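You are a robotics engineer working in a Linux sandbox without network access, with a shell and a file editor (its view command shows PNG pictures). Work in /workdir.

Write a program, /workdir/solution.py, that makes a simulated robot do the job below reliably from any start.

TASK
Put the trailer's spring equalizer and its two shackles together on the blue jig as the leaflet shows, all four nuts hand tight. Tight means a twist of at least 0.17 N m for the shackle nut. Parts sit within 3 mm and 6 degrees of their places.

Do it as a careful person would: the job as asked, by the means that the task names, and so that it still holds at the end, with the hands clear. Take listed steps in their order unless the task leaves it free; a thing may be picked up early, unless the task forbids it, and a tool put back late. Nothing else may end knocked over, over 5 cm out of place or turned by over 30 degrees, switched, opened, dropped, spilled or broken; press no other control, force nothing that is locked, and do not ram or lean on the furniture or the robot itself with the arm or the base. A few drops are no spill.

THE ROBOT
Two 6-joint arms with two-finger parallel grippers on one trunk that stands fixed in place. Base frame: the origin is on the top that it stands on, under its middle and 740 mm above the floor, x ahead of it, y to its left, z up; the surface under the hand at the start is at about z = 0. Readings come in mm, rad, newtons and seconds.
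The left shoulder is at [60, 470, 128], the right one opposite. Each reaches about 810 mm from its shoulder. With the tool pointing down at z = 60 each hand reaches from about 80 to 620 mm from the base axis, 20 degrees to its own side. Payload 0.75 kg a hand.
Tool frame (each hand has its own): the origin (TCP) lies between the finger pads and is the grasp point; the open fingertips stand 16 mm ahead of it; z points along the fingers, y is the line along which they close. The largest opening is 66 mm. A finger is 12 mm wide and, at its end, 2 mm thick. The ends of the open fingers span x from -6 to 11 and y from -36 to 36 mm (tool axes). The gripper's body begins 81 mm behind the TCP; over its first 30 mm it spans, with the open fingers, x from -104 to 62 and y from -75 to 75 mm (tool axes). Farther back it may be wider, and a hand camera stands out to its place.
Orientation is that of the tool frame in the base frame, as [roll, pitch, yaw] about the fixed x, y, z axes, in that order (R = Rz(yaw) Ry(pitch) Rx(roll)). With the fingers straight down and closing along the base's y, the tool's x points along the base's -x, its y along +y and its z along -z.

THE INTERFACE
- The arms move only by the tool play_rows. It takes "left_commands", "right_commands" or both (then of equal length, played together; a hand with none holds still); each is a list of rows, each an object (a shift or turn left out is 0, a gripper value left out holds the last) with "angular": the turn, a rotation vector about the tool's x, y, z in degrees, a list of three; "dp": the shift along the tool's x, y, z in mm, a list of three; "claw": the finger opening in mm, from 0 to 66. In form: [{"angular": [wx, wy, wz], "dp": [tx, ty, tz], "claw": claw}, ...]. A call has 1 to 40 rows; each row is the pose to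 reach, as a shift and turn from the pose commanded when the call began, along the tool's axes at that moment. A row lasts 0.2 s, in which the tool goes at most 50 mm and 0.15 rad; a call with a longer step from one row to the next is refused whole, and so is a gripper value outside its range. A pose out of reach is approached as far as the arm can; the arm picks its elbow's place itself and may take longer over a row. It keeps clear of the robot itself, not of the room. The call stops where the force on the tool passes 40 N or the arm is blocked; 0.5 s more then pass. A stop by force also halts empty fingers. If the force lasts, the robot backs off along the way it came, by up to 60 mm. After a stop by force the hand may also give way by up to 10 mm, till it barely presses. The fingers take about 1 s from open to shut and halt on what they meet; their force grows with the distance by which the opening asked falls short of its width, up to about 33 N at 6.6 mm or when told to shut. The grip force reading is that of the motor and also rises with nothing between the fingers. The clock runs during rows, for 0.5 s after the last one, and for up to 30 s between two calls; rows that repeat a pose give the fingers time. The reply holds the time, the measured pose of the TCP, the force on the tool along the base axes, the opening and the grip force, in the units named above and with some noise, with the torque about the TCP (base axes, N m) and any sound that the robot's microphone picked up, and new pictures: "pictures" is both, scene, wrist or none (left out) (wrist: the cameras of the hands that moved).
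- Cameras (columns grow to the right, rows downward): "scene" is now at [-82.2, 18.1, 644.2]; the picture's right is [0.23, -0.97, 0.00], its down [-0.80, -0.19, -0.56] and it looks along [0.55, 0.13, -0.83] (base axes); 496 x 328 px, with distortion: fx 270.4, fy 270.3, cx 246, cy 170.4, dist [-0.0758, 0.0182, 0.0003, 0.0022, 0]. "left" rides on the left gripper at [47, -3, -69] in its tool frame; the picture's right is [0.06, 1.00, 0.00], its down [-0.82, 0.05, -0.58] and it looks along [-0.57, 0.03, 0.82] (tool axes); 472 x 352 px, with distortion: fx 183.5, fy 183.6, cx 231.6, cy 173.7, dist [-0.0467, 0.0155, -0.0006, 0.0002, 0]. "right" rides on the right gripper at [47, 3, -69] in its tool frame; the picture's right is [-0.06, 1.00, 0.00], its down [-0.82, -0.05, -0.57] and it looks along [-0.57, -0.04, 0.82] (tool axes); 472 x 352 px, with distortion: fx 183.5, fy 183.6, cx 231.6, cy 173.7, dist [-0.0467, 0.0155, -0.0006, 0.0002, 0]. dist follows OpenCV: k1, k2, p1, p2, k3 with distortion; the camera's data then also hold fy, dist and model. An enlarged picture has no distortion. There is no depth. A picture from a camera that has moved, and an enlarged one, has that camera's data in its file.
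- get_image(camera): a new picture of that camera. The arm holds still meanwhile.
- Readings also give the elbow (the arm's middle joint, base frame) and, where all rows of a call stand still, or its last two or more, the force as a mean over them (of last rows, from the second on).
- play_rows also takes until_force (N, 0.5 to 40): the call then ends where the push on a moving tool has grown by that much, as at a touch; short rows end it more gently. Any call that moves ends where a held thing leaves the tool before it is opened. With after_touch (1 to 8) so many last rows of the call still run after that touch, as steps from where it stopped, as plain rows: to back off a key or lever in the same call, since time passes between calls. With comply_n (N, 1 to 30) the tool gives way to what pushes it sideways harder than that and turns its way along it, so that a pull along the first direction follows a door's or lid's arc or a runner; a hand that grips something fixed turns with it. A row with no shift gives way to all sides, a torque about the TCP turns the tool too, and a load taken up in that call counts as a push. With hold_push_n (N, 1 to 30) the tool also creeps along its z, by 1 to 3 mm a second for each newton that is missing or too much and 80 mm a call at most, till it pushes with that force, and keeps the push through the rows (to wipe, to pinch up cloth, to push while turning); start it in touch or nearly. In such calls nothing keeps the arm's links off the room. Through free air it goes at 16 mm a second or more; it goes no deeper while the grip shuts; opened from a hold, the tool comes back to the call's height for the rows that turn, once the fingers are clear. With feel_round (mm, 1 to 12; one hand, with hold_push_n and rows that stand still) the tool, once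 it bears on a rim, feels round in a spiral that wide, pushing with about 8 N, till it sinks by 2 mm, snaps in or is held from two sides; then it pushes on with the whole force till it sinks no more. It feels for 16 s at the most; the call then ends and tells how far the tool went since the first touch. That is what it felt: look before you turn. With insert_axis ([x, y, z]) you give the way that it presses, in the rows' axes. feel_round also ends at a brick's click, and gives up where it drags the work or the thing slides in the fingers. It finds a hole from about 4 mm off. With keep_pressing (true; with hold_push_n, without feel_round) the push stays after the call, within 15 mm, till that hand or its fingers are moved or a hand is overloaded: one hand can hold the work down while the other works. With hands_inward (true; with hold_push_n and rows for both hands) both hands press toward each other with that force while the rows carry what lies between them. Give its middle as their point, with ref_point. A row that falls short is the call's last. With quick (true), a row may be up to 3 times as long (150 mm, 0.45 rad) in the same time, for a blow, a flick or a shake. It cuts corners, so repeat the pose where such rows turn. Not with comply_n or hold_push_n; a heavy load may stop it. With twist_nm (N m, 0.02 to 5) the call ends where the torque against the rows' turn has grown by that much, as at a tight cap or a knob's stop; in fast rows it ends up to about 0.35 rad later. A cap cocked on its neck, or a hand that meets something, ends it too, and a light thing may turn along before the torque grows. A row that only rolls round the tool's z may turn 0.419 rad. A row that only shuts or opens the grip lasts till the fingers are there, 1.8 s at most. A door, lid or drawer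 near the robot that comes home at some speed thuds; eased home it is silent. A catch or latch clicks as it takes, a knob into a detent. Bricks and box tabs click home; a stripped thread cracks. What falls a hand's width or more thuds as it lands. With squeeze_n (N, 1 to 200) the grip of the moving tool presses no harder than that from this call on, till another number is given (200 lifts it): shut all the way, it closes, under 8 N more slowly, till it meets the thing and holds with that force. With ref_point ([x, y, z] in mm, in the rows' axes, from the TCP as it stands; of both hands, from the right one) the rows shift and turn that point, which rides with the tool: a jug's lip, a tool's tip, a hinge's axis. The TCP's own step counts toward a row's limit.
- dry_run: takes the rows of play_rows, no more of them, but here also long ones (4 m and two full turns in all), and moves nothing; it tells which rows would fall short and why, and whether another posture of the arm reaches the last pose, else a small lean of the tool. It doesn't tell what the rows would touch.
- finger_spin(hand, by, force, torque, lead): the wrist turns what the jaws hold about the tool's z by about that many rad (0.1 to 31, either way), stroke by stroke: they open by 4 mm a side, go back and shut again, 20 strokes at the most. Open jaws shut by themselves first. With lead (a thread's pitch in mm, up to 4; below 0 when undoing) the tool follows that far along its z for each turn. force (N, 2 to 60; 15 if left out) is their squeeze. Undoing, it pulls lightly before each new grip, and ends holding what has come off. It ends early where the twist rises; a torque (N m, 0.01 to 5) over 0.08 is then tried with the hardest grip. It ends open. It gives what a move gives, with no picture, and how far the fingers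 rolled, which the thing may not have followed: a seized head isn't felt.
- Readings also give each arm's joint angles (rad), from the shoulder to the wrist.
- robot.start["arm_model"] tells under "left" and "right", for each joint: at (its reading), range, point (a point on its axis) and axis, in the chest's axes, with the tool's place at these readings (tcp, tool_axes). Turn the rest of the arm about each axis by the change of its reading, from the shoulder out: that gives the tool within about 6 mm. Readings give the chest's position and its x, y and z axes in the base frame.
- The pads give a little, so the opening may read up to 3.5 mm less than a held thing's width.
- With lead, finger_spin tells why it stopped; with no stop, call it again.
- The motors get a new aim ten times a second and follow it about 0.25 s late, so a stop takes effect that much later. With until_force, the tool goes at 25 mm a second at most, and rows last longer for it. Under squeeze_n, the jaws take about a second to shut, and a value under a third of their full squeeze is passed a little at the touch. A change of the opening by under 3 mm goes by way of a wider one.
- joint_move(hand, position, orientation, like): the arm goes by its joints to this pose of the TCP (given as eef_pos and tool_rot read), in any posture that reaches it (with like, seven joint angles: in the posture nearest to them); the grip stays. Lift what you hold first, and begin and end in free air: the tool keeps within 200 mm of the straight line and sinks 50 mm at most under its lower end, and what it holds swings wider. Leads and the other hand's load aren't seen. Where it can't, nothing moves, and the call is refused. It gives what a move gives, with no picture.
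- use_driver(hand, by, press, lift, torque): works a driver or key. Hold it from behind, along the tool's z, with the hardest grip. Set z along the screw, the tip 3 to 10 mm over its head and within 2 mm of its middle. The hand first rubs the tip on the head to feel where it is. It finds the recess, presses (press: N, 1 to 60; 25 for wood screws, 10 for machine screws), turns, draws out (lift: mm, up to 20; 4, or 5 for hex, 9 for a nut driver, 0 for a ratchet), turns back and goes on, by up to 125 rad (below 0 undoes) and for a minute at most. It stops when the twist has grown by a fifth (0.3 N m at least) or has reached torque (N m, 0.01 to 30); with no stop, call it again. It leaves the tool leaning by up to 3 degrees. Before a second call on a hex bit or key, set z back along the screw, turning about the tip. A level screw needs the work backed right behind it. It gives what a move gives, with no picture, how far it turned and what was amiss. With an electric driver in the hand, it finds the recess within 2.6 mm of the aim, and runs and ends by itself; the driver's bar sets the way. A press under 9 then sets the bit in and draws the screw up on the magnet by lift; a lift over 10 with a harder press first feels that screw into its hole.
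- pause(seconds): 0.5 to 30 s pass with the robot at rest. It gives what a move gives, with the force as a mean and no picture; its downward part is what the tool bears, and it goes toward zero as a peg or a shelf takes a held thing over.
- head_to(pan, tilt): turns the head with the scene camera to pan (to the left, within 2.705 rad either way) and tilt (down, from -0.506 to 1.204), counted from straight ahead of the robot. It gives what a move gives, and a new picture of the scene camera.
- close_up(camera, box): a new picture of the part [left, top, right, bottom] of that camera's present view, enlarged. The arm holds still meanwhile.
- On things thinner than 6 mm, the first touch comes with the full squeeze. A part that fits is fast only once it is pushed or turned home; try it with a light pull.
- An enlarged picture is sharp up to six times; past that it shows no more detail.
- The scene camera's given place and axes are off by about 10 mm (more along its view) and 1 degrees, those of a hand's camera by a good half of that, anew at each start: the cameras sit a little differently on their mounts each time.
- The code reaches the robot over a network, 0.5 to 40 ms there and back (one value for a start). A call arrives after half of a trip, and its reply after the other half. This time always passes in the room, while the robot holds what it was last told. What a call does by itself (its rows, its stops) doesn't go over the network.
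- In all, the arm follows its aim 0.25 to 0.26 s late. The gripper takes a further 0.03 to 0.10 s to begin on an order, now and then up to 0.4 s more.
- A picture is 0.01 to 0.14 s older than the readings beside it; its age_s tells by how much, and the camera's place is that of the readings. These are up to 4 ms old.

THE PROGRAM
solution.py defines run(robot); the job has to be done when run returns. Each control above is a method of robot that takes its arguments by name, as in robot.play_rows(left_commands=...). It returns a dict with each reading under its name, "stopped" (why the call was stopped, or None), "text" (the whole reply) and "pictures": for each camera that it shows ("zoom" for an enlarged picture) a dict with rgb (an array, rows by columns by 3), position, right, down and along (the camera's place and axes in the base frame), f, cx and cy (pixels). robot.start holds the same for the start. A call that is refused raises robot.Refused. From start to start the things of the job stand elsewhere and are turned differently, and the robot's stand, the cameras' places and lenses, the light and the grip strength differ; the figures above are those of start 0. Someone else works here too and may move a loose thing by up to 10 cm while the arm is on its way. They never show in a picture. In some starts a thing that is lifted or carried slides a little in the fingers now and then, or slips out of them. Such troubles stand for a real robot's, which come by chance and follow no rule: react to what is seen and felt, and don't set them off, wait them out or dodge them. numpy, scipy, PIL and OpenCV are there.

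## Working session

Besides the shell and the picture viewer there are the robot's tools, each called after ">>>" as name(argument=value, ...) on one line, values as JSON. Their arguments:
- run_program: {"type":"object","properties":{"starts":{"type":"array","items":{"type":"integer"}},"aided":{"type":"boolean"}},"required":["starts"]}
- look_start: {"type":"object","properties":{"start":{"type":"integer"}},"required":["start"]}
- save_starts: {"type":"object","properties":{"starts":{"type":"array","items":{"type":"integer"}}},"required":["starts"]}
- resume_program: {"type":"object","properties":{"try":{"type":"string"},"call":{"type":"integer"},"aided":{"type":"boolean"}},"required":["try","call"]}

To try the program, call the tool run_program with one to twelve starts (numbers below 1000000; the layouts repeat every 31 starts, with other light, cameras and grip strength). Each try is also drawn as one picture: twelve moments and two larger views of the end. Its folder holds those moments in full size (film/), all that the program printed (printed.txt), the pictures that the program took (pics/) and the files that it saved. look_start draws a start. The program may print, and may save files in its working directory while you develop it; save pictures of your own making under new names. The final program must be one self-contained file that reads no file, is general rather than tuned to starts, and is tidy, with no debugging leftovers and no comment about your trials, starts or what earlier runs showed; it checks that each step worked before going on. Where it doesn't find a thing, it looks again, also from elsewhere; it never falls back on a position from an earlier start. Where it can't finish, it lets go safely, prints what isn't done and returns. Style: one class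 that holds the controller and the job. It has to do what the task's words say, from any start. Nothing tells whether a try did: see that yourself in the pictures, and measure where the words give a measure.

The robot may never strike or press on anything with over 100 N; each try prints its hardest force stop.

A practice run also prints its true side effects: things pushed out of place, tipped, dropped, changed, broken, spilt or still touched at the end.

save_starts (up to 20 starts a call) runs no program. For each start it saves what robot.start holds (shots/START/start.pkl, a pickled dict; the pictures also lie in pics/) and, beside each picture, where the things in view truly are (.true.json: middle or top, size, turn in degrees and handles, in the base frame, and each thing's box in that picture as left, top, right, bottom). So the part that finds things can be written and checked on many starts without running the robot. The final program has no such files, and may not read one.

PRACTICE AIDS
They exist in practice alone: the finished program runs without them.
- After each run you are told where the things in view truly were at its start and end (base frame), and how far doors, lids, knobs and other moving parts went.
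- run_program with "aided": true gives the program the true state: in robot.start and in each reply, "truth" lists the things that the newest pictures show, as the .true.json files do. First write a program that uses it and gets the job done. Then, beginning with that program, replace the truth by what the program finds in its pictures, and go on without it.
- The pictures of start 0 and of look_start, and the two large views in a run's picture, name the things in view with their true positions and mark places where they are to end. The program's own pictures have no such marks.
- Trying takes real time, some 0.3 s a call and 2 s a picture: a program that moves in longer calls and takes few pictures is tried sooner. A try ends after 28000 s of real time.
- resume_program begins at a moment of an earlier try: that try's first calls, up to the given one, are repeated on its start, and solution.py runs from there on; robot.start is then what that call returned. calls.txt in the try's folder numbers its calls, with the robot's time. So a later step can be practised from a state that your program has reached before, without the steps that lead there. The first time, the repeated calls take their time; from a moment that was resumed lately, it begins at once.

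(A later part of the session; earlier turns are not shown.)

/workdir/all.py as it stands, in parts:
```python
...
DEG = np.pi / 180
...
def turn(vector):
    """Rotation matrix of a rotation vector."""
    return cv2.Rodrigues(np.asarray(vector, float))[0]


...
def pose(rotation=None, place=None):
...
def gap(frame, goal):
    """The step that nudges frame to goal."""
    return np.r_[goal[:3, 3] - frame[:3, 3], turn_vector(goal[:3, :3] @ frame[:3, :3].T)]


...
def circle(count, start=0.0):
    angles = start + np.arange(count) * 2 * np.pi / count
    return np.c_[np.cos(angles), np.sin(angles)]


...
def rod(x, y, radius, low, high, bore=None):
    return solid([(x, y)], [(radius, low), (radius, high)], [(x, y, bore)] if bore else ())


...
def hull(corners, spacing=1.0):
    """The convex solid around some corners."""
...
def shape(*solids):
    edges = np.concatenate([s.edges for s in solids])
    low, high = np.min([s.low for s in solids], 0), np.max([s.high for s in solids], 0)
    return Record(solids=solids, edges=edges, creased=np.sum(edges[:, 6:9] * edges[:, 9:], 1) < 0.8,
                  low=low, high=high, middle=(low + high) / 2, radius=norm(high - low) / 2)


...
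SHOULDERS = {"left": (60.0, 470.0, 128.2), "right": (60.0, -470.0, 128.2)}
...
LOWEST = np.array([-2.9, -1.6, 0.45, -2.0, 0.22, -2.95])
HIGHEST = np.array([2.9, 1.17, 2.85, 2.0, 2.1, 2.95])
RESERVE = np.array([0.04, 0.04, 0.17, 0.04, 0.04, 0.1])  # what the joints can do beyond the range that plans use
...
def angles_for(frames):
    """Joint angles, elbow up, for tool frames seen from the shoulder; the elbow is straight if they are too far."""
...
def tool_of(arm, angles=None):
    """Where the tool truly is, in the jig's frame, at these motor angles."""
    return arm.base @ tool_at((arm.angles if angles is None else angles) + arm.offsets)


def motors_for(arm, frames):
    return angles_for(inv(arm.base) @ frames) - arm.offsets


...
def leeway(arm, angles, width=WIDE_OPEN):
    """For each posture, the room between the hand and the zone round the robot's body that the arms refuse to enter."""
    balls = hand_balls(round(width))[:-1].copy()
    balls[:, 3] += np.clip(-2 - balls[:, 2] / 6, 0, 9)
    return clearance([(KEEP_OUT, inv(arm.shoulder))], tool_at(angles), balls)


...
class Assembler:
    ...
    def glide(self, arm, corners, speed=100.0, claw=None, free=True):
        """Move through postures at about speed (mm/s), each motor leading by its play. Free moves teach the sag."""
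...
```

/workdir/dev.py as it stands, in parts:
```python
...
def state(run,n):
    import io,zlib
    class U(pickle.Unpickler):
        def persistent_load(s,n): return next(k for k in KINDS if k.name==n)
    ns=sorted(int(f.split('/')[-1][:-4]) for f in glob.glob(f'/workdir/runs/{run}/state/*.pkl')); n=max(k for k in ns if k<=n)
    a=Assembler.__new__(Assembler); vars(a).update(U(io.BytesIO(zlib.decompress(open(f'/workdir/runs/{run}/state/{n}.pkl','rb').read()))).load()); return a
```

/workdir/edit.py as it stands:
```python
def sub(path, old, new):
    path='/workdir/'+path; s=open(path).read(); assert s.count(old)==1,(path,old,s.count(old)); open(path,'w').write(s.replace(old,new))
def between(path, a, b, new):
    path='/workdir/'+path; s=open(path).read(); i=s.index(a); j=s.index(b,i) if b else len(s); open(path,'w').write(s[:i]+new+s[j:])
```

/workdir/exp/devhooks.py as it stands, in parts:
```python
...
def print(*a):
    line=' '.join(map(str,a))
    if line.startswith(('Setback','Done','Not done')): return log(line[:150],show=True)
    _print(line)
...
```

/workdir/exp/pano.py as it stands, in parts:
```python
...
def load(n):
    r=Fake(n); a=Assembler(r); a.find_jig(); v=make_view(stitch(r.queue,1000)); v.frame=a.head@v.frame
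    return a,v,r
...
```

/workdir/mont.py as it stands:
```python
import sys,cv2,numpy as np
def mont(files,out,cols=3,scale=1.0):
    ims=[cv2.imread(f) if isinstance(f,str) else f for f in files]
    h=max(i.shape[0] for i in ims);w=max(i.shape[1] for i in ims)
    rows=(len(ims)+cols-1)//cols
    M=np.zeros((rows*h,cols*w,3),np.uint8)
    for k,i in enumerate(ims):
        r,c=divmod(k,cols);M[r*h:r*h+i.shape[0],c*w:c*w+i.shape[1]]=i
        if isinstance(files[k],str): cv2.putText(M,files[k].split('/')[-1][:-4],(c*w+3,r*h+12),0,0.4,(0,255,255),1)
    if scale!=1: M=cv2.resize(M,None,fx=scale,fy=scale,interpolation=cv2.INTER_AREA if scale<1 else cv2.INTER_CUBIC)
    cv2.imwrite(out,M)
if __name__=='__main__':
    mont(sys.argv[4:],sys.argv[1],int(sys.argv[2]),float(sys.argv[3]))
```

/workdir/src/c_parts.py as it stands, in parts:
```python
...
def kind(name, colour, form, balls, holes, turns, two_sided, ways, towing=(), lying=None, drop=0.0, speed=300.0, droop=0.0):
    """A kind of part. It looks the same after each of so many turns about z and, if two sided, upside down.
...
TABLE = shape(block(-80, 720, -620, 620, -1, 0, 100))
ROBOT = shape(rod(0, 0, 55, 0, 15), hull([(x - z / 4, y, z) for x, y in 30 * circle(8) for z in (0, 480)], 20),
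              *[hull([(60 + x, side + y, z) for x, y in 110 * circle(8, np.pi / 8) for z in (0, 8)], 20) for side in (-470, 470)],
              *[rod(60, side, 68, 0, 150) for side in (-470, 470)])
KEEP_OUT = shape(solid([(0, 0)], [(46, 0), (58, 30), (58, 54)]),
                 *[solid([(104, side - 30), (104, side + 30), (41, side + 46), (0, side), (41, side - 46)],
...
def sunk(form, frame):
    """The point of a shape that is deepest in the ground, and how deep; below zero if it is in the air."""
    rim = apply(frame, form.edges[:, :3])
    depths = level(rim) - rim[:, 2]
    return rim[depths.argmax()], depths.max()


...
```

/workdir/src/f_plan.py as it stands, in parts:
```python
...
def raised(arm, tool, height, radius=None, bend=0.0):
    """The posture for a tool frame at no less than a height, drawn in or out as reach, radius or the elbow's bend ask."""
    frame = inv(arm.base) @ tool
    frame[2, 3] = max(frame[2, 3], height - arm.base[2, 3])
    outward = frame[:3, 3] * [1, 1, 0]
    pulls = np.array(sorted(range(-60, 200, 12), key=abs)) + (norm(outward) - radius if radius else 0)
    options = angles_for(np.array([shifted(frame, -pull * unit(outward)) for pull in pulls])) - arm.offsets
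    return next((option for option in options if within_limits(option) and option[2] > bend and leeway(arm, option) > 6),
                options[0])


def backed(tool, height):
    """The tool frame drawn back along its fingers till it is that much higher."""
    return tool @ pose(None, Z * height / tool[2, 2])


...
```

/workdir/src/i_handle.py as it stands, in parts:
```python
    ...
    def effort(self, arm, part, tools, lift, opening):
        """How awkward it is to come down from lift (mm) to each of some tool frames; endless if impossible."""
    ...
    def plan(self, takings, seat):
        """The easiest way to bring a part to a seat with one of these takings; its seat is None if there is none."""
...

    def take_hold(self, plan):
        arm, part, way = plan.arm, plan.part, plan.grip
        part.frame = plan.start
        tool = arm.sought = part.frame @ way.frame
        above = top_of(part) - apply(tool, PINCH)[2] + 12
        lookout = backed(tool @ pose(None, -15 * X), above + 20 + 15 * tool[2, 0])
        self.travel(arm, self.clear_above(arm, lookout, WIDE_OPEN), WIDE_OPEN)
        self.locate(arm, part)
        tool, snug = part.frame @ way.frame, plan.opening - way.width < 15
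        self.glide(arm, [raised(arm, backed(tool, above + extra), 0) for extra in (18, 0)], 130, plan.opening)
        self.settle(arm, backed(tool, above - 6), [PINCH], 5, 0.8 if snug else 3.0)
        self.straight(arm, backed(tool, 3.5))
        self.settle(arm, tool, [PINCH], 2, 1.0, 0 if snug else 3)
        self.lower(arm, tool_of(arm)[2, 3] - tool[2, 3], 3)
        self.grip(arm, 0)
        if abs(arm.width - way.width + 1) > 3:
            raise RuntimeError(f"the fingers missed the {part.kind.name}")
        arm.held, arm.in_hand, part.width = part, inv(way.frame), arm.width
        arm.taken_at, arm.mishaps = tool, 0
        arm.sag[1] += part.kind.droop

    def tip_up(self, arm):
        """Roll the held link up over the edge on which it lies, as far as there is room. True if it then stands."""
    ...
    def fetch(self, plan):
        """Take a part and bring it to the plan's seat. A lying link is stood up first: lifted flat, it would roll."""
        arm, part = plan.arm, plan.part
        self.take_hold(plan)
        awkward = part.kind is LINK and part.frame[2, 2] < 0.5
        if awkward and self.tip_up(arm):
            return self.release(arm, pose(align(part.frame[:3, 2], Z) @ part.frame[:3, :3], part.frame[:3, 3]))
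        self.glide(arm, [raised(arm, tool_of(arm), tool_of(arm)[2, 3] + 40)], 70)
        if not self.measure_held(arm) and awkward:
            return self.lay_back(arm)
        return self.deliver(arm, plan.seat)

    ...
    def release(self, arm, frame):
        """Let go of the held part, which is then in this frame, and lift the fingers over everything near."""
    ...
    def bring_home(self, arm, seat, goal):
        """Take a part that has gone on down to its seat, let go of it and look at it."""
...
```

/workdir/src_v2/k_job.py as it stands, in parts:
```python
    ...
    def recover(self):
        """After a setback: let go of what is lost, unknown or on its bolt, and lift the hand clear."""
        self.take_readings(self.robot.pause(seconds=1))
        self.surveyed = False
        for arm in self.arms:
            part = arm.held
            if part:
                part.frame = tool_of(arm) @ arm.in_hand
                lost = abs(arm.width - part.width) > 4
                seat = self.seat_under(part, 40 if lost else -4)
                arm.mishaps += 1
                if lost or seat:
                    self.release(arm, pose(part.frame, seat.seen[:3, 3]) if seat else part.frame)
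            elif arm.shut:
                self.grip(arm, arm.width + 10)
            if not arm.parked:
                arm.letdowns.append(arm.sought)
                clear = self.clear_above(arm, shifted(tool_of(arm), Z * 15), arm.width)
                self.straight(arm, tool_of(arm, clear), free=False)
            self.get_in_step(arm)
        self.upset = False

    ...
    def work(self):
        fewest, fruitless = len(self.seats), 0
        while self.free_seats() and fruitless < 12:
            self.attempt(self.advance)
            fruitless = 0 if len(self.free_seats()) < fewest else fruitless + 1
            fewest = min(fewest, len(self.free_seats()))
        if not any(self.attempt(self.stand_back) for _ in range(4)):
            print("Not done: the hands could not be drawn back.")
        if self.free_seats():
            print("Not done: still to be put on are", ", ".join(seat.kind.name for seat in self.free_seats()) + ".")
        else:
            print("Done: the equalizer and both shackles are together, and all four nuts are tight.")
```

```bash
cd /workdir; R="PLAN|LOCATED|HELD|Setback|  ! play|parts#|SEAT"; W=190 ./lg 034_start96 585 650 "$R|grip " | grep -v "so far: 1'\]"; echo; W=230 ./lg 034_start98 120 160 "$R|travel|settle"; echo;  W=230 ./lg 034_start98 296 310 "$R|travel|settle|lower"| grep -v "so far: 1'\]"; echo; W=230 ./lg 034_start98 570 600 "$R|travel|settle|lower"| grep -v "so far: 1'\]"
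```

```text
 587 935.1 grip calls 2 -> r [-52.7 74.7 95.2] w 20.90 F [2.1 2.9 0.0] sag [1 29 5 -3 -1 0]
 587 935.1 regrip calls 3 -> r [-52.7 74.7 95.2] w 20.90 F [2.1 2.9 0.0] sag [1 29 5 -3 -1 0]
 588 937.0 ! play_rows stopped in row 7 (right hand): the torque grew by the amount asked; the commanded pose is now the measured one ['stopped in row 7 (right hand): the torque grew by the 
 594 940.5 HELD [-55.8 74.0 93.6] tilt 0.60 in [0.6 0.1 14.1] w 21.30 true [10 -73 93] 165.0 0
 595 941.8 grip calls 1 -> r [-55.9 70.9 97.4] w 33.10 F [-1.1 -2.7 -6.4] sag [1 29 5 -3 -1 0]
 598 945.5 SEAT nut True True [-0.2 1.1 0.3] [1.3 -1.0 0.5] true [10 -73 93] 165.0 0
 598 945.5 PLAN nut right [-107.9 -91.2 15.0] -> [-56.0 -73.0 93.0] tilt 0.00 cost 5.71
 601 952.4 LOCATED [-107.8 -91.4 15.0] tilt 0.14 true [10 -73 93] 165.0 0
 608 961.3 grip calls 2 -> r [-110.6 -93.3 14.3] w 0.00 F [0.1 -2.9 -1.2] sag [-2 19 5 1 1 -5]
 608 961.3 Setback: the fingers missed the nut.
 610 964.0 grip calls 1 -> r [-110.0 -92.8 14.3] w 9.90 F [-0.5 -2.2 -0.4] sag [-2 19 5 1 1 -5]
 626 970.8 parts#157 nu 1.25 [-177 -392 15] 0; nu 1.21 [-115 -1 15] 0
 626 970.8 PLAN nut right [-115.4 -1.2 15.0] -> [-56.0 -73.0 93.0] tilt 0.00 cost 5.74
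 628 979.5 LOCATED [-115.0 -1.3 14.7] tilt 0.37 true [-56 75 93] 151.0 0
 635 988.0 grip calls 2 -> r [-113.9 -3.4 15.0] w 20.90 F [-0.1 2.0 -0.5] sag [1 21 4 0 3 0]
 637 989.9 HELD [-113.5 -0.8 55.3] tilt 0.70 in [1.7 0.0 12.1] w 20.90 true [-56 75 93] 151.0 0
 639 994.3 HELD [-82.2 -72.4 135.3] tilt 0.30 in [1.7 0.0 12.0] w 20.90 true [10 -73 93] 165.0 0
 646 1000.5 HELD [-56.2 -71.5 101.7] tilt 0.45 in [1.7 0.0 12.1] w 20.90 true [10 -73 93] 165.0 0
 648 1004.1 HELD [-56.8 -71.4 100.8] tilt 0.27 in [1.8 0.0 11.9] w 20.90 true [10 -73 93] 165.0 0
 649 1005.4 grip calls 1 -> r [-57.2 -69.3 100.6] w 33.10 F [-3.7 -2.8 -3.2] sag [1 20 6 -1 1 1]

 127 269.7 travel calls 1 -> l [-30.8 506.8 268.1] w 17.80 F [-4.6 -1.1 -2.9] sag [0 11 6 -1 0 0]
 141 270.7 parts#32 eq 1.12 [141 302 31] 0; li 1.06 [-214 298 22] 82; st 1.22 [56 -241 22] 0; st 1.25 [56 -176 22] 0; bu 1.08 [-182 439 11] 89; bu 1.20 [-127 366 31] 0; bu 1.19 [-21 369 31] 0; bu 1.17 [-79 273 31] 0; bu 1.18 [-36 
 141 270.7 PLAN link left [-214.0 298.0 21.6] -> [-23.0 73.0 19.0] tilt 45.00 cost 6.45
 142 295.4 travel calls 1 -> l [-264.2 196.6 179.0] w 65.90 F [0.0 -1.8 -0.8] sag [0 19 6 -1 0 1]
 143 295.4 LOCATED [-241.5 265.2 16.1] tilt 82.65 true [-241 266 16] -174.0 98
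 144 297.2 ! play_rows None ["left hand out of reach, approached as far as the arm can: row 5 (row 5: the arm would meet the robot's body; short by 18.0 mm and 0.0 rad)"]
 144 297.2 Setback: the left arm did not get there (out of reach).
 148 308.1 travel calls 1 -> l [-31.9 507.7 268.5] w 35.90 F [-2.3 -1.6 -1.8] sag [-1 15 6 0 1 -1]

 297 592.1 settle calls 3 -> 1.04 l [-177.5 435.8 16.5] w 58.80 F [-3.2 0.8 -2.0] sag [0 15 3 2 -3 1]
 298 593.0 lower calls 1 -> l [-183.8 437.6 9.2] w 58.80 F [-4.7 0.4 2.3] sag [0 15 3 2 -3 1]
 302 606.6 ! play_rows stopped in row 13 (left hand): the force on the tool passed its limit at 47 N (the readings are from after the stop); the commanded pose is now the measured one ['stops so far: 1, the hardest at 47 N', 'stop
 302 606.6 Setback: the left arm did not get there (stopped in row 13 (left hand): the force on the tool passed its limit at 47 N (the readings are from after th
 304 609.8 ! play_rows None ['stops so far: 1, the hardest at 47 N']
 306 616.4 ! play_rows None ['stops so far: 1, the hardest at 47 N']
 306 616.4 travel calls 1 -> l [-164.3 426.2 41.4] w 43.70 F [-1.8 2.1 -1.1] sag [0 16 4 2 -2 1]
 307 618.9 ! play_rows None ['stops so far: 1, the hardest at 47 N']
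 308 620.1 ! play_rows None ['stops so far: 1, the hardest at 47 N']
 309 621.7 ! play_rows None ['stops so far: 1, the hardest at 47 N']
 310 624.6 ! play_rows None ['stops so far: 1, the hardest at 47 N']
 310 624.6 travel calls 1 -> l [-31.5 507.4 268.0] w 55.90 F [-3.7 0.3 -3.2] sag [0 13 4 1 -1 0]

 570 1029.5 ! play_rows None ['stops so far: 1, the hardest at 47 N']
 571 1030.7 ! play_rows None ['stops so far: 1, the hardest at 47 N']
 571 1030.7 settle calls 2 -> 0.66 r [-54.3 73.7 108.5] w 27.80 F [-0.5 -4.9 -3.2] sag [-2 29 2 4 4 -1]
 572 1032.2 ! play_rows None ['stops so far: 1, the hardest at 47 N']
 572 1032.2 lower calls 1 -> r [-54.2 73.1 95.9] w 27.80 F [-3.9 -7.9 0.6] sag [-2 29 2 4 4 -1]
 573 1032.2 HELD [-55.0 73.2 98.2] tilt 1.15 in [3.8 0.1 9.5] w 27.80 true [-55 74 98] -119.0 1
 574 1033.4 ! play_rows None ['stops so far: 1, the hardest at 47 N']
 575 1034.7 ! play_rows None ['stops so far: 1, the hardest at 47 N']
 576 1036.2 ! play_rows None ['stops so far: 1, the hardest at 47 N']
 577 1037.9 ! play_rows None ['stops so far: 1, the hardest at 47 N']
 578 1037.9 SEAT washer True True [1.3 0.5 -1.0] [0.8 -2.0 1.3] true [-55 74 86] -121.0 0
 578 1037.9 PLAN nut left [-205.7 -45.2 11.8] -> [10.0 73.0 93.0] tilt 0.00 cost 7.74
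 579 1045.0 ! play_rows None ['stops so far: 1, the hardest at 47 N']
 579 1045.0 travel calls 1 -> r [-30.9 -435.3 271.1] w 65.90 F [0.5 -0.4 3.2] sag [0 21 3 1 2 2]
 580 1050.8 ! play_rows None ['stops so far: 1, the hardest at 47 N']
 580 1050.8 travel calls 2 -> l [-231.0 -35.4 131.5] w 65.90 F [0.1 -3.7 0.1] sag [0 25 5 0 3 1]
 581 1050.8 LOCATED [-204.1 -46.2 12.7] tilt 30.37 true [-205 -45 11] 80.0 30
 582 1052.0 ! play_rows None ["left hand out of reach, approached as far as the arm can: row 2 (row 2: the arm would meet the robot's body; short by 12.0 mm and 0.035 rad)", 'stops so far: 1, the hardest at 47 N']
 582 1052.0 Setback: the left arm did not get there (out of reach).
 584 1055.0 ! play_rows None ['stops so far: 1, the hardest at 47 N']
 586 1061.8 ! play_rows None ['stops so far: 1, the hardest at 47 N']
 586 1061.8 travel calls 1 -> l [-32.4 508.4 269.7] w 44.00 F [-5.9 -0.8 -6.2] sag [0 18 6 1 1 1]
 600 1062.8 parts#142 nu 1.10 [-207 2 9] 19; nu 1.00 [-237 -96 6] 0; nu 1.12 [-205 -46 9] 19; nu 0.99 [145 -277 12] 33
 600 1062.8 PLAN nut left [-206.8 2.4 8.8] -> [10.0 73.0 93.0] tilt 0.00 cost 8.63
```

```bash
cd /workdir && R="PLAN|LOCATED|HELD|Setback|  ! play|SEAT"; W=200 ./lg 034_start71 160 300 "$R" | grep -v "so far: .'\]"
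```

```text
 160 285.2 HELD [56.2 -10.9 128.1] tilt 0.81 in [4.6 0.2 19.5] w 21.30 true [55 -12 129] 26.0 2
 166 293.3 HELD [50.7 0.9 102.0] tilt 0.26 in [4.6 0.2 19.4] w 21.30 true [50 0 103] 26.0 1
 171 301.2 SEAT bushing True True [0.7 1.0 -1.0] [0.3 -0.2 0.6] true [50 0 56] 26.0 0
 171 301.2 PLAN bushing left [-165.2 220.1 31.0] -> [-56.0 73.0 56.0] tilt 0.00 cost 2.01
 173 306.9 LOCATED [-166.7 218.7 30.7] tilt 0.43 true [-165 220 31] -23.0 0
 179 314.8 ! play_rows stopped in row 8 (left hand): the held thing left the tool; the commanded pose is now the measured one ['stopped in row 8 (left hand): the held thing left the tool; the commande
 179 314.8 Setback: the left arm did not get there (stopped in row 8 (left hand): the held thing left the tool; the commanded pose is now the measured one).
 199 326.8 PLAN bushing left [-165.2 219.7 31.0] -> [-56.0 73.0 56.0] tilt 0.00 cost 2.65
 201 343.8 LOCATED [-166.7 218.3 30.8] tilt 0.57 true [-165 220 31] -20.0 0
 210 355.8 ! play_rows stopped in row 8 (left hand): the held thing left the tool; the commanded pose is now the measured one ['stopped in row 8 (left hand): the held thing left the tool; the commande
 210 355.8 Setback: the left arm did not get there (stopped in row 8 (left hand): the held thing left the tool; the commanded pose is now the measured one).
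 230 367.9 PLAN bushing left [-167.1 220.4 30.9] -> [-56.0 73.0 56.0] tilt 0.00 cost 2.70
 232 389.4 LOCATED [-168.7 219.2 30.8] tilt 0.14 true [-167 220 31] -19.0 0
 242 401.6 HELD [-168.0 219.9 73.3] tilt 0.71 in [3.5 0.2 18.9] w 21.30 true [-167 221 74] -19.0 1
 244 406.7 HELD [-48.7 50.6 143.9] tilt 0.82 in [3.6 0.2 20.3] w 21.30 true [-49 50 144] -96.0 1
 250 414.0 HELD [-57.0 72.5 120.3] tilt 0.65 in [3.5 0.2 20.4] w 21.30 true [-57 72 121] -96.0 1
 255 421.8 SEAT bushing True True [-0.5 -0.6 -0.0] [0.4 -0.8 0.3] true [-56 72 56] -97.0 0
 255 421.8 PLAN bushing left [122.3 124.0 31.0] -> [10.0 73.0 56.0] tilt 15.00 cost 2.93
 257 425.6 LOCATED [121.6 125.4 29.8] tilt 0.10 true [122 124 31] -178.0 0
 266 436.4 HELD [119.5 127.5 66.6] tilt 0.41 in [2.0 0.3 16.3] w 21.30 true [120 126 68] -178.0 0
 268 443.9 HELD [-8.3 55.5 148.0] tilt 0.85 in [1.3 0.2 18.7] w 21.30 true [-8 55 149] -158.0 1
 275 451.7 HELD [8.7 73.0 116.4] tilt 0.89 in [1.3 0.2 18.9] w 21.30 true [9 73 117] -158.0 1
 280 459.1 SEAT bushing True True [-1.3 0.5 -0.3] [0.5 -1.0 0.7] true [9 73 56] -158.0 0
 280 459.1 PLAN equalizer left [148.9 313.1 29.3] -> [10.0 0.0 56.0] tilt 15.00 cost 9.11
 281 464.2 ! play_rows None ['left hand out of reach, approached as far as the arm can: row 12 (row 12: joint 5 at its end (1 is at the shoulder); short by 22.0 mm and 0.209 rad)']
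 281 464.2 Setback: the left arm did not get there (out of reach).
 299 473.6 PLAN equalizer left [148.6 313.0 29.6] -> [10.0 0.0 56.0] tilt 15.00 cost 10.83
```

```bash
cd /workdir && cat exp/aims.py | head -30; cat > /tmp/p.py <<'E'
from dev import *
def rows_of(run,n):
    R=pickle.load(open(f'runs/{run}/replies.pkl','rb')); aim={}
    for i,(name,k,r) in enumerate(R[:n],1):
        if name=='joint_move': aim[k['hand']]=pose(Rotation.from_euler('xyz',k['orientation']).as_matrix(),k['position'])
        if name=='play_rows':
            h='left' if 'left_commands' in k else 'right'; meas=pose(Rotation.from_euler('xyz',r[h+'_tool_rot']).as_matrix(),r[h+'_eef_pos'])
            F=np.array([aim.get(h,meas)@pose(turn(np.array(x['angular'])*DEG),x['dp']) for x in k[h+'_commands']])
            aim[h]=meas if r['stopped'] else F[-1]
    return h,F,angles_for(inv(pose(None,SHOULDERS[h]))@F),r
for run,n in (('034_start98',144),('034_start98',582),('034_start98',302),('034_start71',281)):
    h,F,Q,r=rows_of(run,n); a=state(run,n-1); arm=a.arms[h=='right']; print(run,n,r[h+'_eef_pos'],r[h+'_joint angles'],r[h+'_elbow'],r[h+'_ft_force'],r[h+'_width'])
    for i,(f,q) in enumerate(zip(F,Q),1):
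        if len(F)<8 or 8<i<15: print('  ',i,f[:3,3].round(),(f[:3,3]-200*f[:3,2]).round(),q,'%.0f'%leeway(arm,q,r[h+'_width']))
E
./py /tmp/p.py; W=200 ./lg 034_start98 285 297 "PLAN|LOCATED"; W=200 ./lg 034_start98 100 130 "PLAN|LOCATED|HELD|release"
```

```text
import sys
from dev import *
np.set_printoptions(precision=1,suppress=True,linewidth=200,sign=' ',floatmode='fixed')
def series(d,h):
    L=pickle.load(open(d+'/replies.pkl','rb')); out=[]; C=None
    f=sorted(glob.glob(d+'/state/1.pkl'))
    if f: C=tool_at([a for a in pickle.load(open(f[0],'rb'))['arms'] if a['name']==h][0]['aim'])
    for i,(n,k,r) in enumerate(L,1):
        if 'time' not in r: continue
        q=angles_for(pose(Rotation.from_euler('xyz',r[h+'_tool_rot']).as_matrix(),np.array(r[h+'_eef_pos'])-SHOULDERS[h])); U=None
        if n=='joint_move' and k['hand']==h: C=pose(Rotation.from_euler('xyz',k['orientation']).as_matrix(),np.array(k['position'])-SHOULDERS[h]); U=angles_for(C)[None]
        if h+'_commands' in k and C is not None:
            Ts=np.array([C@pose(turn(np.array(w['angular'])*DEG),w['dp']) for w in k[h+'_commands']]); C=Ts[-1]; U=angles_for(Ts)
            if r['stopped']: C=U=None
        out.append(Record(i=i,q=q,U=U,t=r['time'],r=r,k=k))
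    return out
def f(a): return ' '.join('%5.1f'%x for x in a*1000)
if __name__=='__main__':
    S=series(sys.argv[1],sys.argv[2])
    for a,b in zip(map(int,sys.argv[3::2]),map(int,sys.argv[4::2])):
        T=[s for s in S if a<=s.i<=b and s.U is not None]; q0=T[-1].q
        for s in T: print(s.i,'%2d'%len(s.U),'u0',f((s.U[-5 if len(s.U)>4 else 0]-q0)[:3]),'| u',f(s.U[-1]-q0),'| q',f(s.q-q0),'| q-u',f((s.q-s.U[-1])[3:]))
        print()
034_start98 144 [74.2, 147.7, 119.5] [1.785, 0.426, 0.0, 1.611, -0.452, 1.902, 2.782] [22.2, 296.1, 376.7] [0.1, -3.0, 4.5] 35.9
   9 [ 82. 155.  77.] [-26.  46. 206.] [-1.77  0.45  1.72  0.44  1.74 -2.86] 30
   10 [ 86. 160.  72.] [-21.  51. 201.] [-1.76  0.44  1.75  0.44  1.72 -2.87] 30
   11 [ 86. 160.  72.] [-21.  51. 201.] [-1.76  0.44  1.75  0.44  1.72 -2.87] 30
   12 [ 85. 159.  67.] [-23.  48. 194.] [-1.76  0.46  1.74  0.44  1.72 -2.87] 30
034_start98 582 [117.6, -67.3, 128.5] [1.585, 0.625, 0.0, 1.011, -0.333, 1.442, -2.133] [57.0, 246.1, 337.0] [0.1, -4.5, 5.0] 44.0
   9 [134. -75.  43.] [ 39. -62. 219.] [-1.61  0.74  1.13  0.53  1.26  2.01] 20
   10 [132. -78.  56.] [ 37. -61. 232.] [-1.61  0.72  1.13  0.52  1.26  2.01] 30
034_start98 302 [204.3, 427.3, 21.2] [0.721, 0.143, 0.0, 2.433, -0.332, 1.307, -0.218] [136.9, 402.9, 416.1] [1.9, -0.8, 4.9] 42.9
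   9 [202. 428.  24.] [256. 296. 164.] [-0.73  0.14  2.43  0.33  1.32  0.21] 1
   10 [202. 428.  19.] [256. 296. 159.] [-0.73  0.16  2.44  0.33  1.31  0.21] 1
   11 [202. 428.  16.] [256. 296. 156.] [-0.73  0.17  2.44  0.33  1.29  0.2 ] 0
   12 [202. 428.  14.] [256. 296. 154.] [-0.73  0.18  2.44  0.33  1.28  0.2 ] 0
   13 [202. 428.  14.] [256. 296. 154.] [-0.73  0.18  2.44  0.33  1.28  0.2 ] 0
   14 [205. 425.  17.] [258. 296. 160.] [-0.72  0.16  2.43  0.33  1.29  0.2 ] 4
034_start71 281 [352.6, 154.5, 305.3] [0.845, 0.482, 0.0, 0.616, -0.056, 2.187, -0.284] [187.0, 327.1, 366.0] [-15.7, 17.9, -17.3] 66.1
   9 [306. 124. 319.] [293.  91. 516.] [-1.02  0.43  0.66  0.17  2.15  0.72] 30
   10 [326. 135. 317.] [323. 104. 514.] [-0.95  0.46  0.61  0.12  2.19  0.54] 30
   11 [348. 149. 314.] [356. 122. 512.] [-0.87  0.5   0.55  0.07  2.22  0.33] 30
   12 [370. 166. 311.] [390. 144. 509.] [-0.78  0.54  0.49  0.01  2.26  0.11] 30
   13 [392. 186. 308.] [421. 170. 505.] [-0.69  0.58  0.43 -0.04  2.3  -0.1 ] 30
   14 [411. 207. 305.] [448. 197. 501.] [-0.61  0.62  0.37 -0.09  2.33 -0.31] 30
 289 555.3 PLAN bushing left [-181.8 439.4 11.0] -> tow [-150.0 471.2 11.0] tilt 90.00 cost 12.07
 291 582.1 LOCATED [-184.0 437.1 10.1] tilt 89.81 true [-182 438 11] 179.0 90
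 101 208.9 HELD [-171.2 137.7 88.1] tilt 0.52 in [34.0 32.5 65.5] w 13.70 true [-171 139 88] -4.0 1
 103 215.5 HELD [-20.9 -93.3 86.2] tilt 1.25 in [34.2 32.4 65.5] w 13.70 true [-22 -93 86] -90.0 2
 108 222.9 HELD [-22.3 -72.6 61.1] tilt 0.56 in [34.2 32.5 65.4] w 13.70 true [-23 -72 61] -90.0 1
 111 227.1 release calls 2 -> l [-55.0 -73.2 121.7] w 25.50 F [1.2 -0.9 -0.8] sag [0 31 9 3 1 -5]
 113 229.3 PLAN link left [-238.1 335.4 18.2] -> tow [-215.1 297.3 26.3] tilt 90.00 cost 12.92
 115 243.2 LOCATED [-277.8 347.8 12.2] tilt 82.15 true [-277 349 12] 162.0 98
 126 264.9 release calls 2 -> l [-222.1 285.1 72.4] w 17.80 F [-1.8 5.8 -3.6] sag [1 14 6 -1 0 1]
```

```bash
cd /workdir && cat > /tmp/e.py <<'E'
from edit import *
c='src/c_parts.py'; f='src/f_plan.py'; i='src/i_handle.py'; k='src/k_job.py'
sub(c,'ROBOT = shape(rod(0, 0, 55, 0, 15), hull([(x - z / 4, y, z) for x, y in 30 * circle(8) for z in (0, 480)], 20),','''MAST = hull([(x - z / 4, y, z) for x, y in 30 * circle(8) for z in (0, 480)], 20)
ROBOT = shape(rod(0, 0, 55, 0, 15), MAST, *[rod(60, side, 68, 0, 150) for side in (-470, 470)],''')
sub(c,''' for side in (-470, 470)],
              *[rod(60, side, 68, 0, 150) for side in (-470, 470)])''',''' for side in (-470, 470)])''')
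sub(c,', (58, 54)]),',', (58, 54)]), MAST,')
sub(f,'''                options[0])''','''                np.clip(options[0], LOWEST - RESERVE, HIGHEST + RESERVE))''')
E
PYTHONPATH=. python3 /tmp/e.py; sed -i 's/if len(F)<8 or 8<i<15/if n in (144,582)/' /tmp/p.py; cp /tmp/p.py exp/rows.py;  ./py /tmp/p.py
```

```text
034_start98 144 [74.2, 147.7, 119.5] [1.785, 0.426, 0.0, 1.611, -0.452, 1.902, 2.782] [22.2, 296.1, 376.7] [0.1, -3.0, 4.5] 35.9
   1 [ 81. 158. 176.] [-29.  45. 299.] [-1.78  0.32  1.58  0.49  2.02 -2.7 ] -23
   2 [ 79. 155. 162.] [-31.  42. 285.] [-1.78  0.34  1.59  0.48  1.99 -2.72] -28
   3 [ 77. 151. 143.] [-33.  38. 266.] [-1.78  0.38  1.6   0.47  1.95 -2.75] -34
   4 [ 74. 148. 121.] [-36.  35. 245.] [-1.79  0.42  1.61  0.45  1.9  -2.79] -40
   5 [ 71. 147. 102.] [-38.  33. 226.] [-1.79  0.46  1.62  0.44  1.86 -2.81] -44
   6 [ 69. 146.  88.] [-40.  32. 212.] [-1.8   0.48  1.63  0.43  1.83 -2.84] -47
   7 [ 67. 146.  78.] [-41.  32. 202.] [-1.8   0.5   1.64  0.42  1.81 -2.85] -49
   8 [ 75. 148.  85.] [-33.  39. 214.] [-1.78  0.46  1.67  0.43  1.78 -2.86] -38
   9 [ 82. 155.  77.] [-26.  46. 206.] [-1.77  0.45  1.72  0.44  1.74 -2.86] -30
   10 [ 86. 160.  72.] [-21.  51. 201.] [-1.76  0.44  1.75  0.44  1.72 -2.87] -24
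   11 [ 86. 160.  72.] [-21.  51. 201.] [-1.76  0.44  1.75  0.44  1.72 -2.87] -24
   12 [ 85. 159.  67.] [-23.  48. 194.] [-1.76  0.46  1.74  0.44  1.72 -2.87] -28
034_start98 582 [117.6, -67.3, 128.5] [1.585, 0.625, 0.0, 1.011, -0.333, 1.442, -2.133] [57.0, 246.1, 337.0] [0.1, -4.5, 5.0] 44.0
   1 [116. -67. 134.] [ 52. -51. 322.] [-1.59  0.61  1.01  0.33  1.44  2.13] 2
   2 [118. -69. 120.] [ 47. -54. 306.] [-1.6   0.63  1.03  0.37  1.42  2.11] -2
   3 [119. -71. 102.] [ 40. -57. 285.] [-1.61  0.66  1.06  0.41  1.38  2.08] -8
   4 [120. -73.  84.] [ 34. -60. 264.] [-1.62  0.69  1.08  0.46  1.35  2.05] -14
   5 [120. -74.  70.] [ 29. -61. 248.] [-1.63  0.71  1.1   0.5   1.32  2.03] -19
   6 [120. -74.  61.] [ 25. -61. 237.] [-1.64  0.72  1.12  0.52  1.31  2.02] -23
   7 [129. -75.  52.] [ 34. -62. 228.] [-1.62  0.73  1.12  0.52  1.28  2.01] -17
   8 [134. -75.  43.] [ 39. -62. 219.] [-1.61  0.74  1.13  0.53  1.26  2.01] -14
   9 [134. -75.  43.] [ 39. -62. 219.] [-1.61  0.74  1.13  0.53  1.26  2.01] -14
   10 [132. -78.  56.] [ 37. -61. 232.] [-1.61  0.72  1.13  0.52  1.26  2.01] -12
034_start98 302 [204.3, 427.3, 21.2] [0.721, 0.143, 0.0, 2.433, -0.332, 1.307, -0.218] [136.9, 402.9, 416.1] [1.9, -0.8, 4.9] 42.9
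034_start71 281 [352.6, 154.5, 305.3] [0.845, 0.482, 0.0, 0.616, -0.056, 2.187, -0.284] [187.0, 327.1, 366.0] [-15.7, 17.9, -17.3] 66.1
```

```bash
cd /workdir && cat > /tmp/e.py <<'E'
from edit import *
c='src/c_parts.py'; f='src/f_plan.py'; i='src/i_handle.py'; k='src/k_job.py'
sub(i,'''    def take_hold(self, plan):
''','''    def take_hold(self, plan):
        """Look at a part and grip it. False if it turns out to lie so that the planned grip won't do."""
''')
sub(i,'''        self.glide(arm, [raised(arm, backed(tool, above + extra), 0)''','''        if self.effort(arm, part, tool[None], 45, plan.opening)[0] > plan.cost + 5 and norm(gap(tool, arm.sought) * [1, 1, 1, 200, 200, 200]) > 15:
            return False
        self.glide(arm, [raised(arm, backed(tool, above + extra), 0)''')
sub(i,'''        arm.sag[1] += part.kind.droop
''','''        arm.sag[1] += part.kind.droop
        return True
''')
sub(i,'''        self.take_hold(plan)
        awkward =''','''        if not self.take_hold(plan):
            return None
        awkward =''')
sub(i,'''        self.take_hold(plan)
        self.glide(plan.arm, motors_for(plan.arm, plan.moves @ tool_of(plan.arm)), 60, free=False)
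        self.release(plan.arm, plan.moves[-1] @ plan.part.frame)
        self.surveyed = False
''','''        if self.take_hold(plan):
            self.glide(plan.arm, motors_for(plan.arm, plan.moves @ tool_of(plan.arm)), 60, free=False)
            self.release(plan.arm, plan.moves[-1] @ plan.part.frame)
            self.surveyed = False
''')
sub(k,'''        self.take_hold(plan)
        goal = max(seat.seen @ part.kind.symmetries, key=lambda frame: np.sum(frame[:3, :3] * part.frame[:3, :3]))
        return self.bring_home(plan.arm, seat, goal)''','''        goal = max(seat.seen @ part.kind.symmetries, key=lambda frame: np.sum(frame[:3, :3] * plan.start[:3, :3]))
        return self.bring_home(plan.arm, seat, goal) if self.take_hold(plan) else None''')
sub(k,'''                if lost or seat:
''','''                if lost or seat or sunk(part.kind.shape, part.frame)[1] > -3:
''')
E
PYTHONPATH=. python3 /tmp/e.py; W=200 ./lg 034_start98 144 200 "PLAN|LOCATED|Setback"; W=200 ./lg 034_start98 302 380 "PLAN|LOCATED|Setback"; W=200 ./lg 034_start98 582 900 "PLAN|LOCATED|Setback"; grep -h "SEAT\|twist calls" runs/034_*/log.txt | grep -c "True True"; grep -h "slip_over calls" runs/034_*/log.txt | awk '{print $5}' | sort -n | tail -8 | tr '\n' ' '; grep -h "onto_bush\|jiggle" runs/034_*/log.txt | cut -c1-90
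```

```text
 144 297.2 Setback: the left arm did not get there (out of reach).
 162 309.2 PLAN link left [-214.0 298.0 21.6] -> [-23.0 73.0 19.0] tilt 53.00 cost 7.49
 164 339.1 LOCATED [-241.6 263.8 16.3] tilt 82.59 true [-241 266 16] -174.0 98
 193 386.8 PLAN bushing left [-20.9 369.3 30.9] -> [10.0 -73.0 56.0] tilt 38.00 cost 3.82
 195 392.9 LOCATED [-21.8 367.7 28.5] tilt 0.90 true [-21 369 31] -4.0 0
 302 606.6 Setback: the left arm did not get there (stopped in row 13 (left hand): the force on the tool passed its limit at 47 N (the readings are from after th
 324 625.7 PLAN bushing left [-176.4 437.4 11.0] -> tow [-134.9 454.6 11.0] tilt 90.00 cost 14.80
 326 660.0 LOCATED [-178.8 434.3 10.3] tilt 89.39 true [-177 436 11] 179.0 90
 352 689.5 PLAN bushing left [-132.2 450.0 11.0] -> [-56.0 73.0 56.0] tilt 45.00 cost 5.48
 354 705.6 LOCATED [-136.2 449.4 8.7] tilt 88.91 true [-133 449 11] -113.0 90
 377 736.8 PLAN equalizer left [140.9 301.6 30.9] -> [-130.0 25.0 31.0] stopover tilt 15.00 cost 7.81
 379 743.9 LOCATED [126.6 317.2 29.6] tilt 0.32 true [128 317 31] 37.0 0
 582 1052.0 Setback: the left arm did not get there (out of reach).
 600 1062.8 PLAN nut left [-206.8 2.4 8.8] -> [10.0 73.0 93.0] tilt 0.00 cost 8.63
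 602 1074.9 LOCATED [-206.6 0.9 5.8] tilt 0.00 true [-205 -45 11] 80.0 30
 674 1194.7 PLAN nut left [-204.6 -45.6 8.8] -> [-56.0 73.0 93.0] tilt 0.00 cost 8.30
 677 1203.0 LOCATED [-203.8 -46.3 12.2] tilt 30.30 true [-205 -45 11] 80.0 30
 749 1320.9 PLAN nut right [-237.1 -95.6 6.0] -> [10.0 -73.0 93.0] tilt 0.00 cost 6.22
 753 1332.0 LOCATED [-236.7 -96.5 5.3] tilt 0.26 true [-55 73 93] -88.0 0
 823 1446.2 PLAN nut right [144.9 -277.0 11.6] -> [-130.0 0.0 15.0] stopover tilt 38.00 cost 15.82
 826 1461.8 LOCATED [144.8 -276.9 13.7] tilt 30.57 true [145 -277 11] 157.0 31
 844 1491.8 PLAN nut right [-130.0 0.0 15.0] -> [-56.0 -73.0 93.0] tilt 0.00 cost 5.64
 846 1495.5 LOCATED [-128.5 0.6 15.0] tilt 0.08 true [-129 1 15] 170.0 0
72
7 8 8 8 8 8 10 26  318  523.1 onto_bushings calls 0 -> False l [  19.0    0.7  127.5] w 42.20 F [-5.1  7.7 -
 374  606.2  jiggle calls 1 ->  r [-21.5 -72.7  79.8] w 30.80 F [-0.3  1.2  6.0] sag [  1 
 262  451.8 onto_bushings calls 3 -> True r [  19.6    0.5  102.5] w 41.80 F [-11.3 -13.7 
 296  500.3  jiggle calls 1 ->  r [-23.4  74.2  80.9] w 30.80 F [ -8.0 -17.1  -0.9] sag [ 
 345  562.6  jiggle calls 1 ->  r [-21.4 -70.9  85.6] w 30.80 F [-7.4 -9.3  7.8] sag [-1 2
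 349  570.4  jiggle calls 1 ->  r [-21.0 -71.2  79.9] w 30.80 F [-0.3  1.4  5.1] sag [-1 2
 244  419.2 onto_bushings calls 8 -> True l [  19.8    2.3  109.2] w 41.40 F [-9.5 15.6 -7
 302  502.7  jiggle calls 1 ->  r [-22.1 -71.0  86.5] w 31.00 F [-0.1 -0.2 16.2] sag [ 1 2
 306  510.6  jiggle calls 1 ->  r [-22.1 -71.2  80.3] w 31.00 F [  5.1   6.1  12.1] sag [ 
 425  820.3 onto_bushings calls 7 -> True r [ 19.6  -1.3 103.6] w 41.10 F [-6.8 -8.9 -5.4]
 476  896.1  jiggle calls 1 ->  r [-22.0 -71.9  81.2] w 30.70 F [-0.9 -0.6  5.8] sag [ 0 2
```

```bash
cd /workdir && cat > /tmp/e.py <<'E'
from edit import *
i='src/i_handle.py'; k='src/k_job.py'
sub(i,"self.effort(arm, part, tool[None], 45, plan.opening)[0] > plan.cost + 5 and norm(gap(tool, arm.sought) * [1, 1, 1, 200, 200, 200]) > 15","norm(gap(tool, arm.sought) * np.repeat([1, 120], 3)) > 20")
sub(i,"False if it turns out to lie so that the planned grip won't do.","False if it lies so differently that the grip has to be chosen anew.")
sub(k,"fruitless < 12","fruitless < 16")
E
PYTHONPATH=. python3 /tmp/e.py; grep "slip_over calls 26" runs/034_*/log.txt | cut -c1-80; r=$(grep -l "slip_over calls 26" runs/034_*/log.txt | cut -d/ -f2); n=$(grep -h "slip_over calls 26" runs/034_*/log.txt | awk '{print $1}'); W=190 ./lg $r $((n-45)) $((n+12)) "PLAN|HELD|settle|lower|SEAT|fit#.*sight"
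```

```text
runs/034_start96/log.txt: 340  553.0 slip_over calls 26 -> True r [-22.4 -72.1  
 295 494.6 lower calls 3 -> r [-23.5 74.5 85.4] w 30.80 F [1.4 5.1 13.5] sag [0 29 10 0 0 1]
 296 500.3 lower calls 0 -> r [-23.4 74.2 80.9] w 30.80 F [-8.0 -17.1 -0.9] sag [0 29 10 0 0 1]
 300 504.8 SEAT strap True True [0.5 1.2 0.6] [0.7 -0.1 0.3] true [-22 75 81] -90.0 0
 300 504.8 PLAN strap right [55.6 -175.6 22.0] -> [-23.0 -73.0 81.0] tilt 0.00 cost 2.25
 303 513.6 settle calls 0 -> 1.50 r [55.3 -173.8 39.8] w 54.00 F [1.5 1.8 -1.0] sag [2 23 10 0 -2 5]
 304 514.9 settle calls 0 -> 0.69 r [56.5 -174.5 27.5] w 54.00 F [6.6 3.7 -1.5] sag [2 24 9 0 -1 4]
 306 516.7 lower calls 2 -> r [56.0 -174.7 22.8] w 54.00 F [-1.3 -0.4 2.3] sag [2 24 9 0 -1 4]
 310 520.6 HELD [56.6 -174.8 64.6] tilt 0.71 in [3.9 -0.0 11.3] w 30.80 true [57 -174 64] -90.0 1
 312 525.5 HELD [1.9 -73.2 131.9] tilt 0.12 in [3.9 0.0 11.2] w 30.80 true [3 -73 132] -90.0 0
 313 525.5 fit#89 sight_seat<put_on 0.99 77 [0.4 0.3 0.1 -0.0 0.0 -0.0]
 314 525.5 fit#90 measure<sight_seat 0.53 73 [-0.1 0.6 0.2 0.1 0.0 -0.6]
 315 528.7 settle calls 0 -> 0.62 r [-20.6 -72.5 113.0] w 30.80 F [0.8 0.4 -4.2] sag [2 21 10 -1 -2 5]
 318 531.6 lower calls 3 -> r [-20.7 -72.8 104.6] w 30.80 F [-9.2 -10.0 6.2] sag [2 21 10 -1 -2 5]
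 319 531.6 HELD [-20.8 -72.8 105.3] tilt 0.42 in [3.9 -0.0 11.2] w 30.80 true [-20 -72 105] -90.0 0
 321 534.7 settle calls 1 -> 0.32 r [-20.3 -72.0 110.7] w 30.80 F [-2.4 -2.2 -4.7] sag [1 24 9 -2 -2 3]
 324 537.6 lower calls 3 -> r [-20.9 -71.6 104.3] w 30.80 F [-6.8 -7.2 6.9] sag [1 24 9 -2 -2 3]
 325 537.6 HELD [-21.1 -71.8 105.1] tilt 0.13 in [3.9 -0.0 11.1] w 30.80 true [-21 -71 105] -90.0 0
 326 539.6 settle calls 0 -> 0.73 r [-18.9 -72.6 111.3] w 30.80 F [-2.7 -3.4 -4.6] sag [0 24 9 -1 -2 3]
 329 542.6 lower calls 3 -> r [-18.8 -72.9 104.6] w 30.80 F [-6.1 -7.3 7.8] sag [0 24 9 -1 -2 3]
 330 542.6 HELD [-19.2 -72.7 105.3] tilt 0.22 in [3.9 0.0 11.2] w 30.80 true [-19 -72 105] -90.0 0
 331 544.4 settle calls 0 -> 0.62 r [-20.1 -70.1 110.9] w 30.80 F [4.1 5.1 0.0] sag [0 25 9 0 -3 3]
 334 547.3 lower calls 3 -> r [-19.9 -70.5 104.3] w 30.80 F [-3.5 -4.0 8.8] sag [0 25 9 0 -3 3]
 335 547.3 HELD [-20.1 -70.8 105.3] tilt 0.23 in [3.9 -0.0 11.2] w 30.80 true [-20 -70 105] -90.0 0
 338 551.3 settle calls 2 -> 0.61 r [-22.4 -72.2 116.0] w 30.80 F [2.7 3.9 -0.4] sag [-1 23 8 0 0 -1]
 339 553.0 lower calls 1 -> r [-22.6 -72.0 99.4] w 30.80 F [-2.5 -1.1 1.1] sag [-1 23 8 0 0 -1]
 340 553.0 HELD [-22.7 -72.1 100.2] tilt 0.38 in [3.9 -0.0 11.1] w 30.80 true [-22 -71 100] -90.0 1
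 344 556.9 lower calls 3 -> r [-21.9 -71.4 86.2] w 30.80 F [-7.1 -8.5 11.6] sag [-1 23 8 0 0 -1]
 348 564.7 lower calls 3 -> r [-21.4 -71.0 85.6] w 30.80 F [-7.4 -7.6 7.6] sag [-1 23 8 0 0 -1]
```

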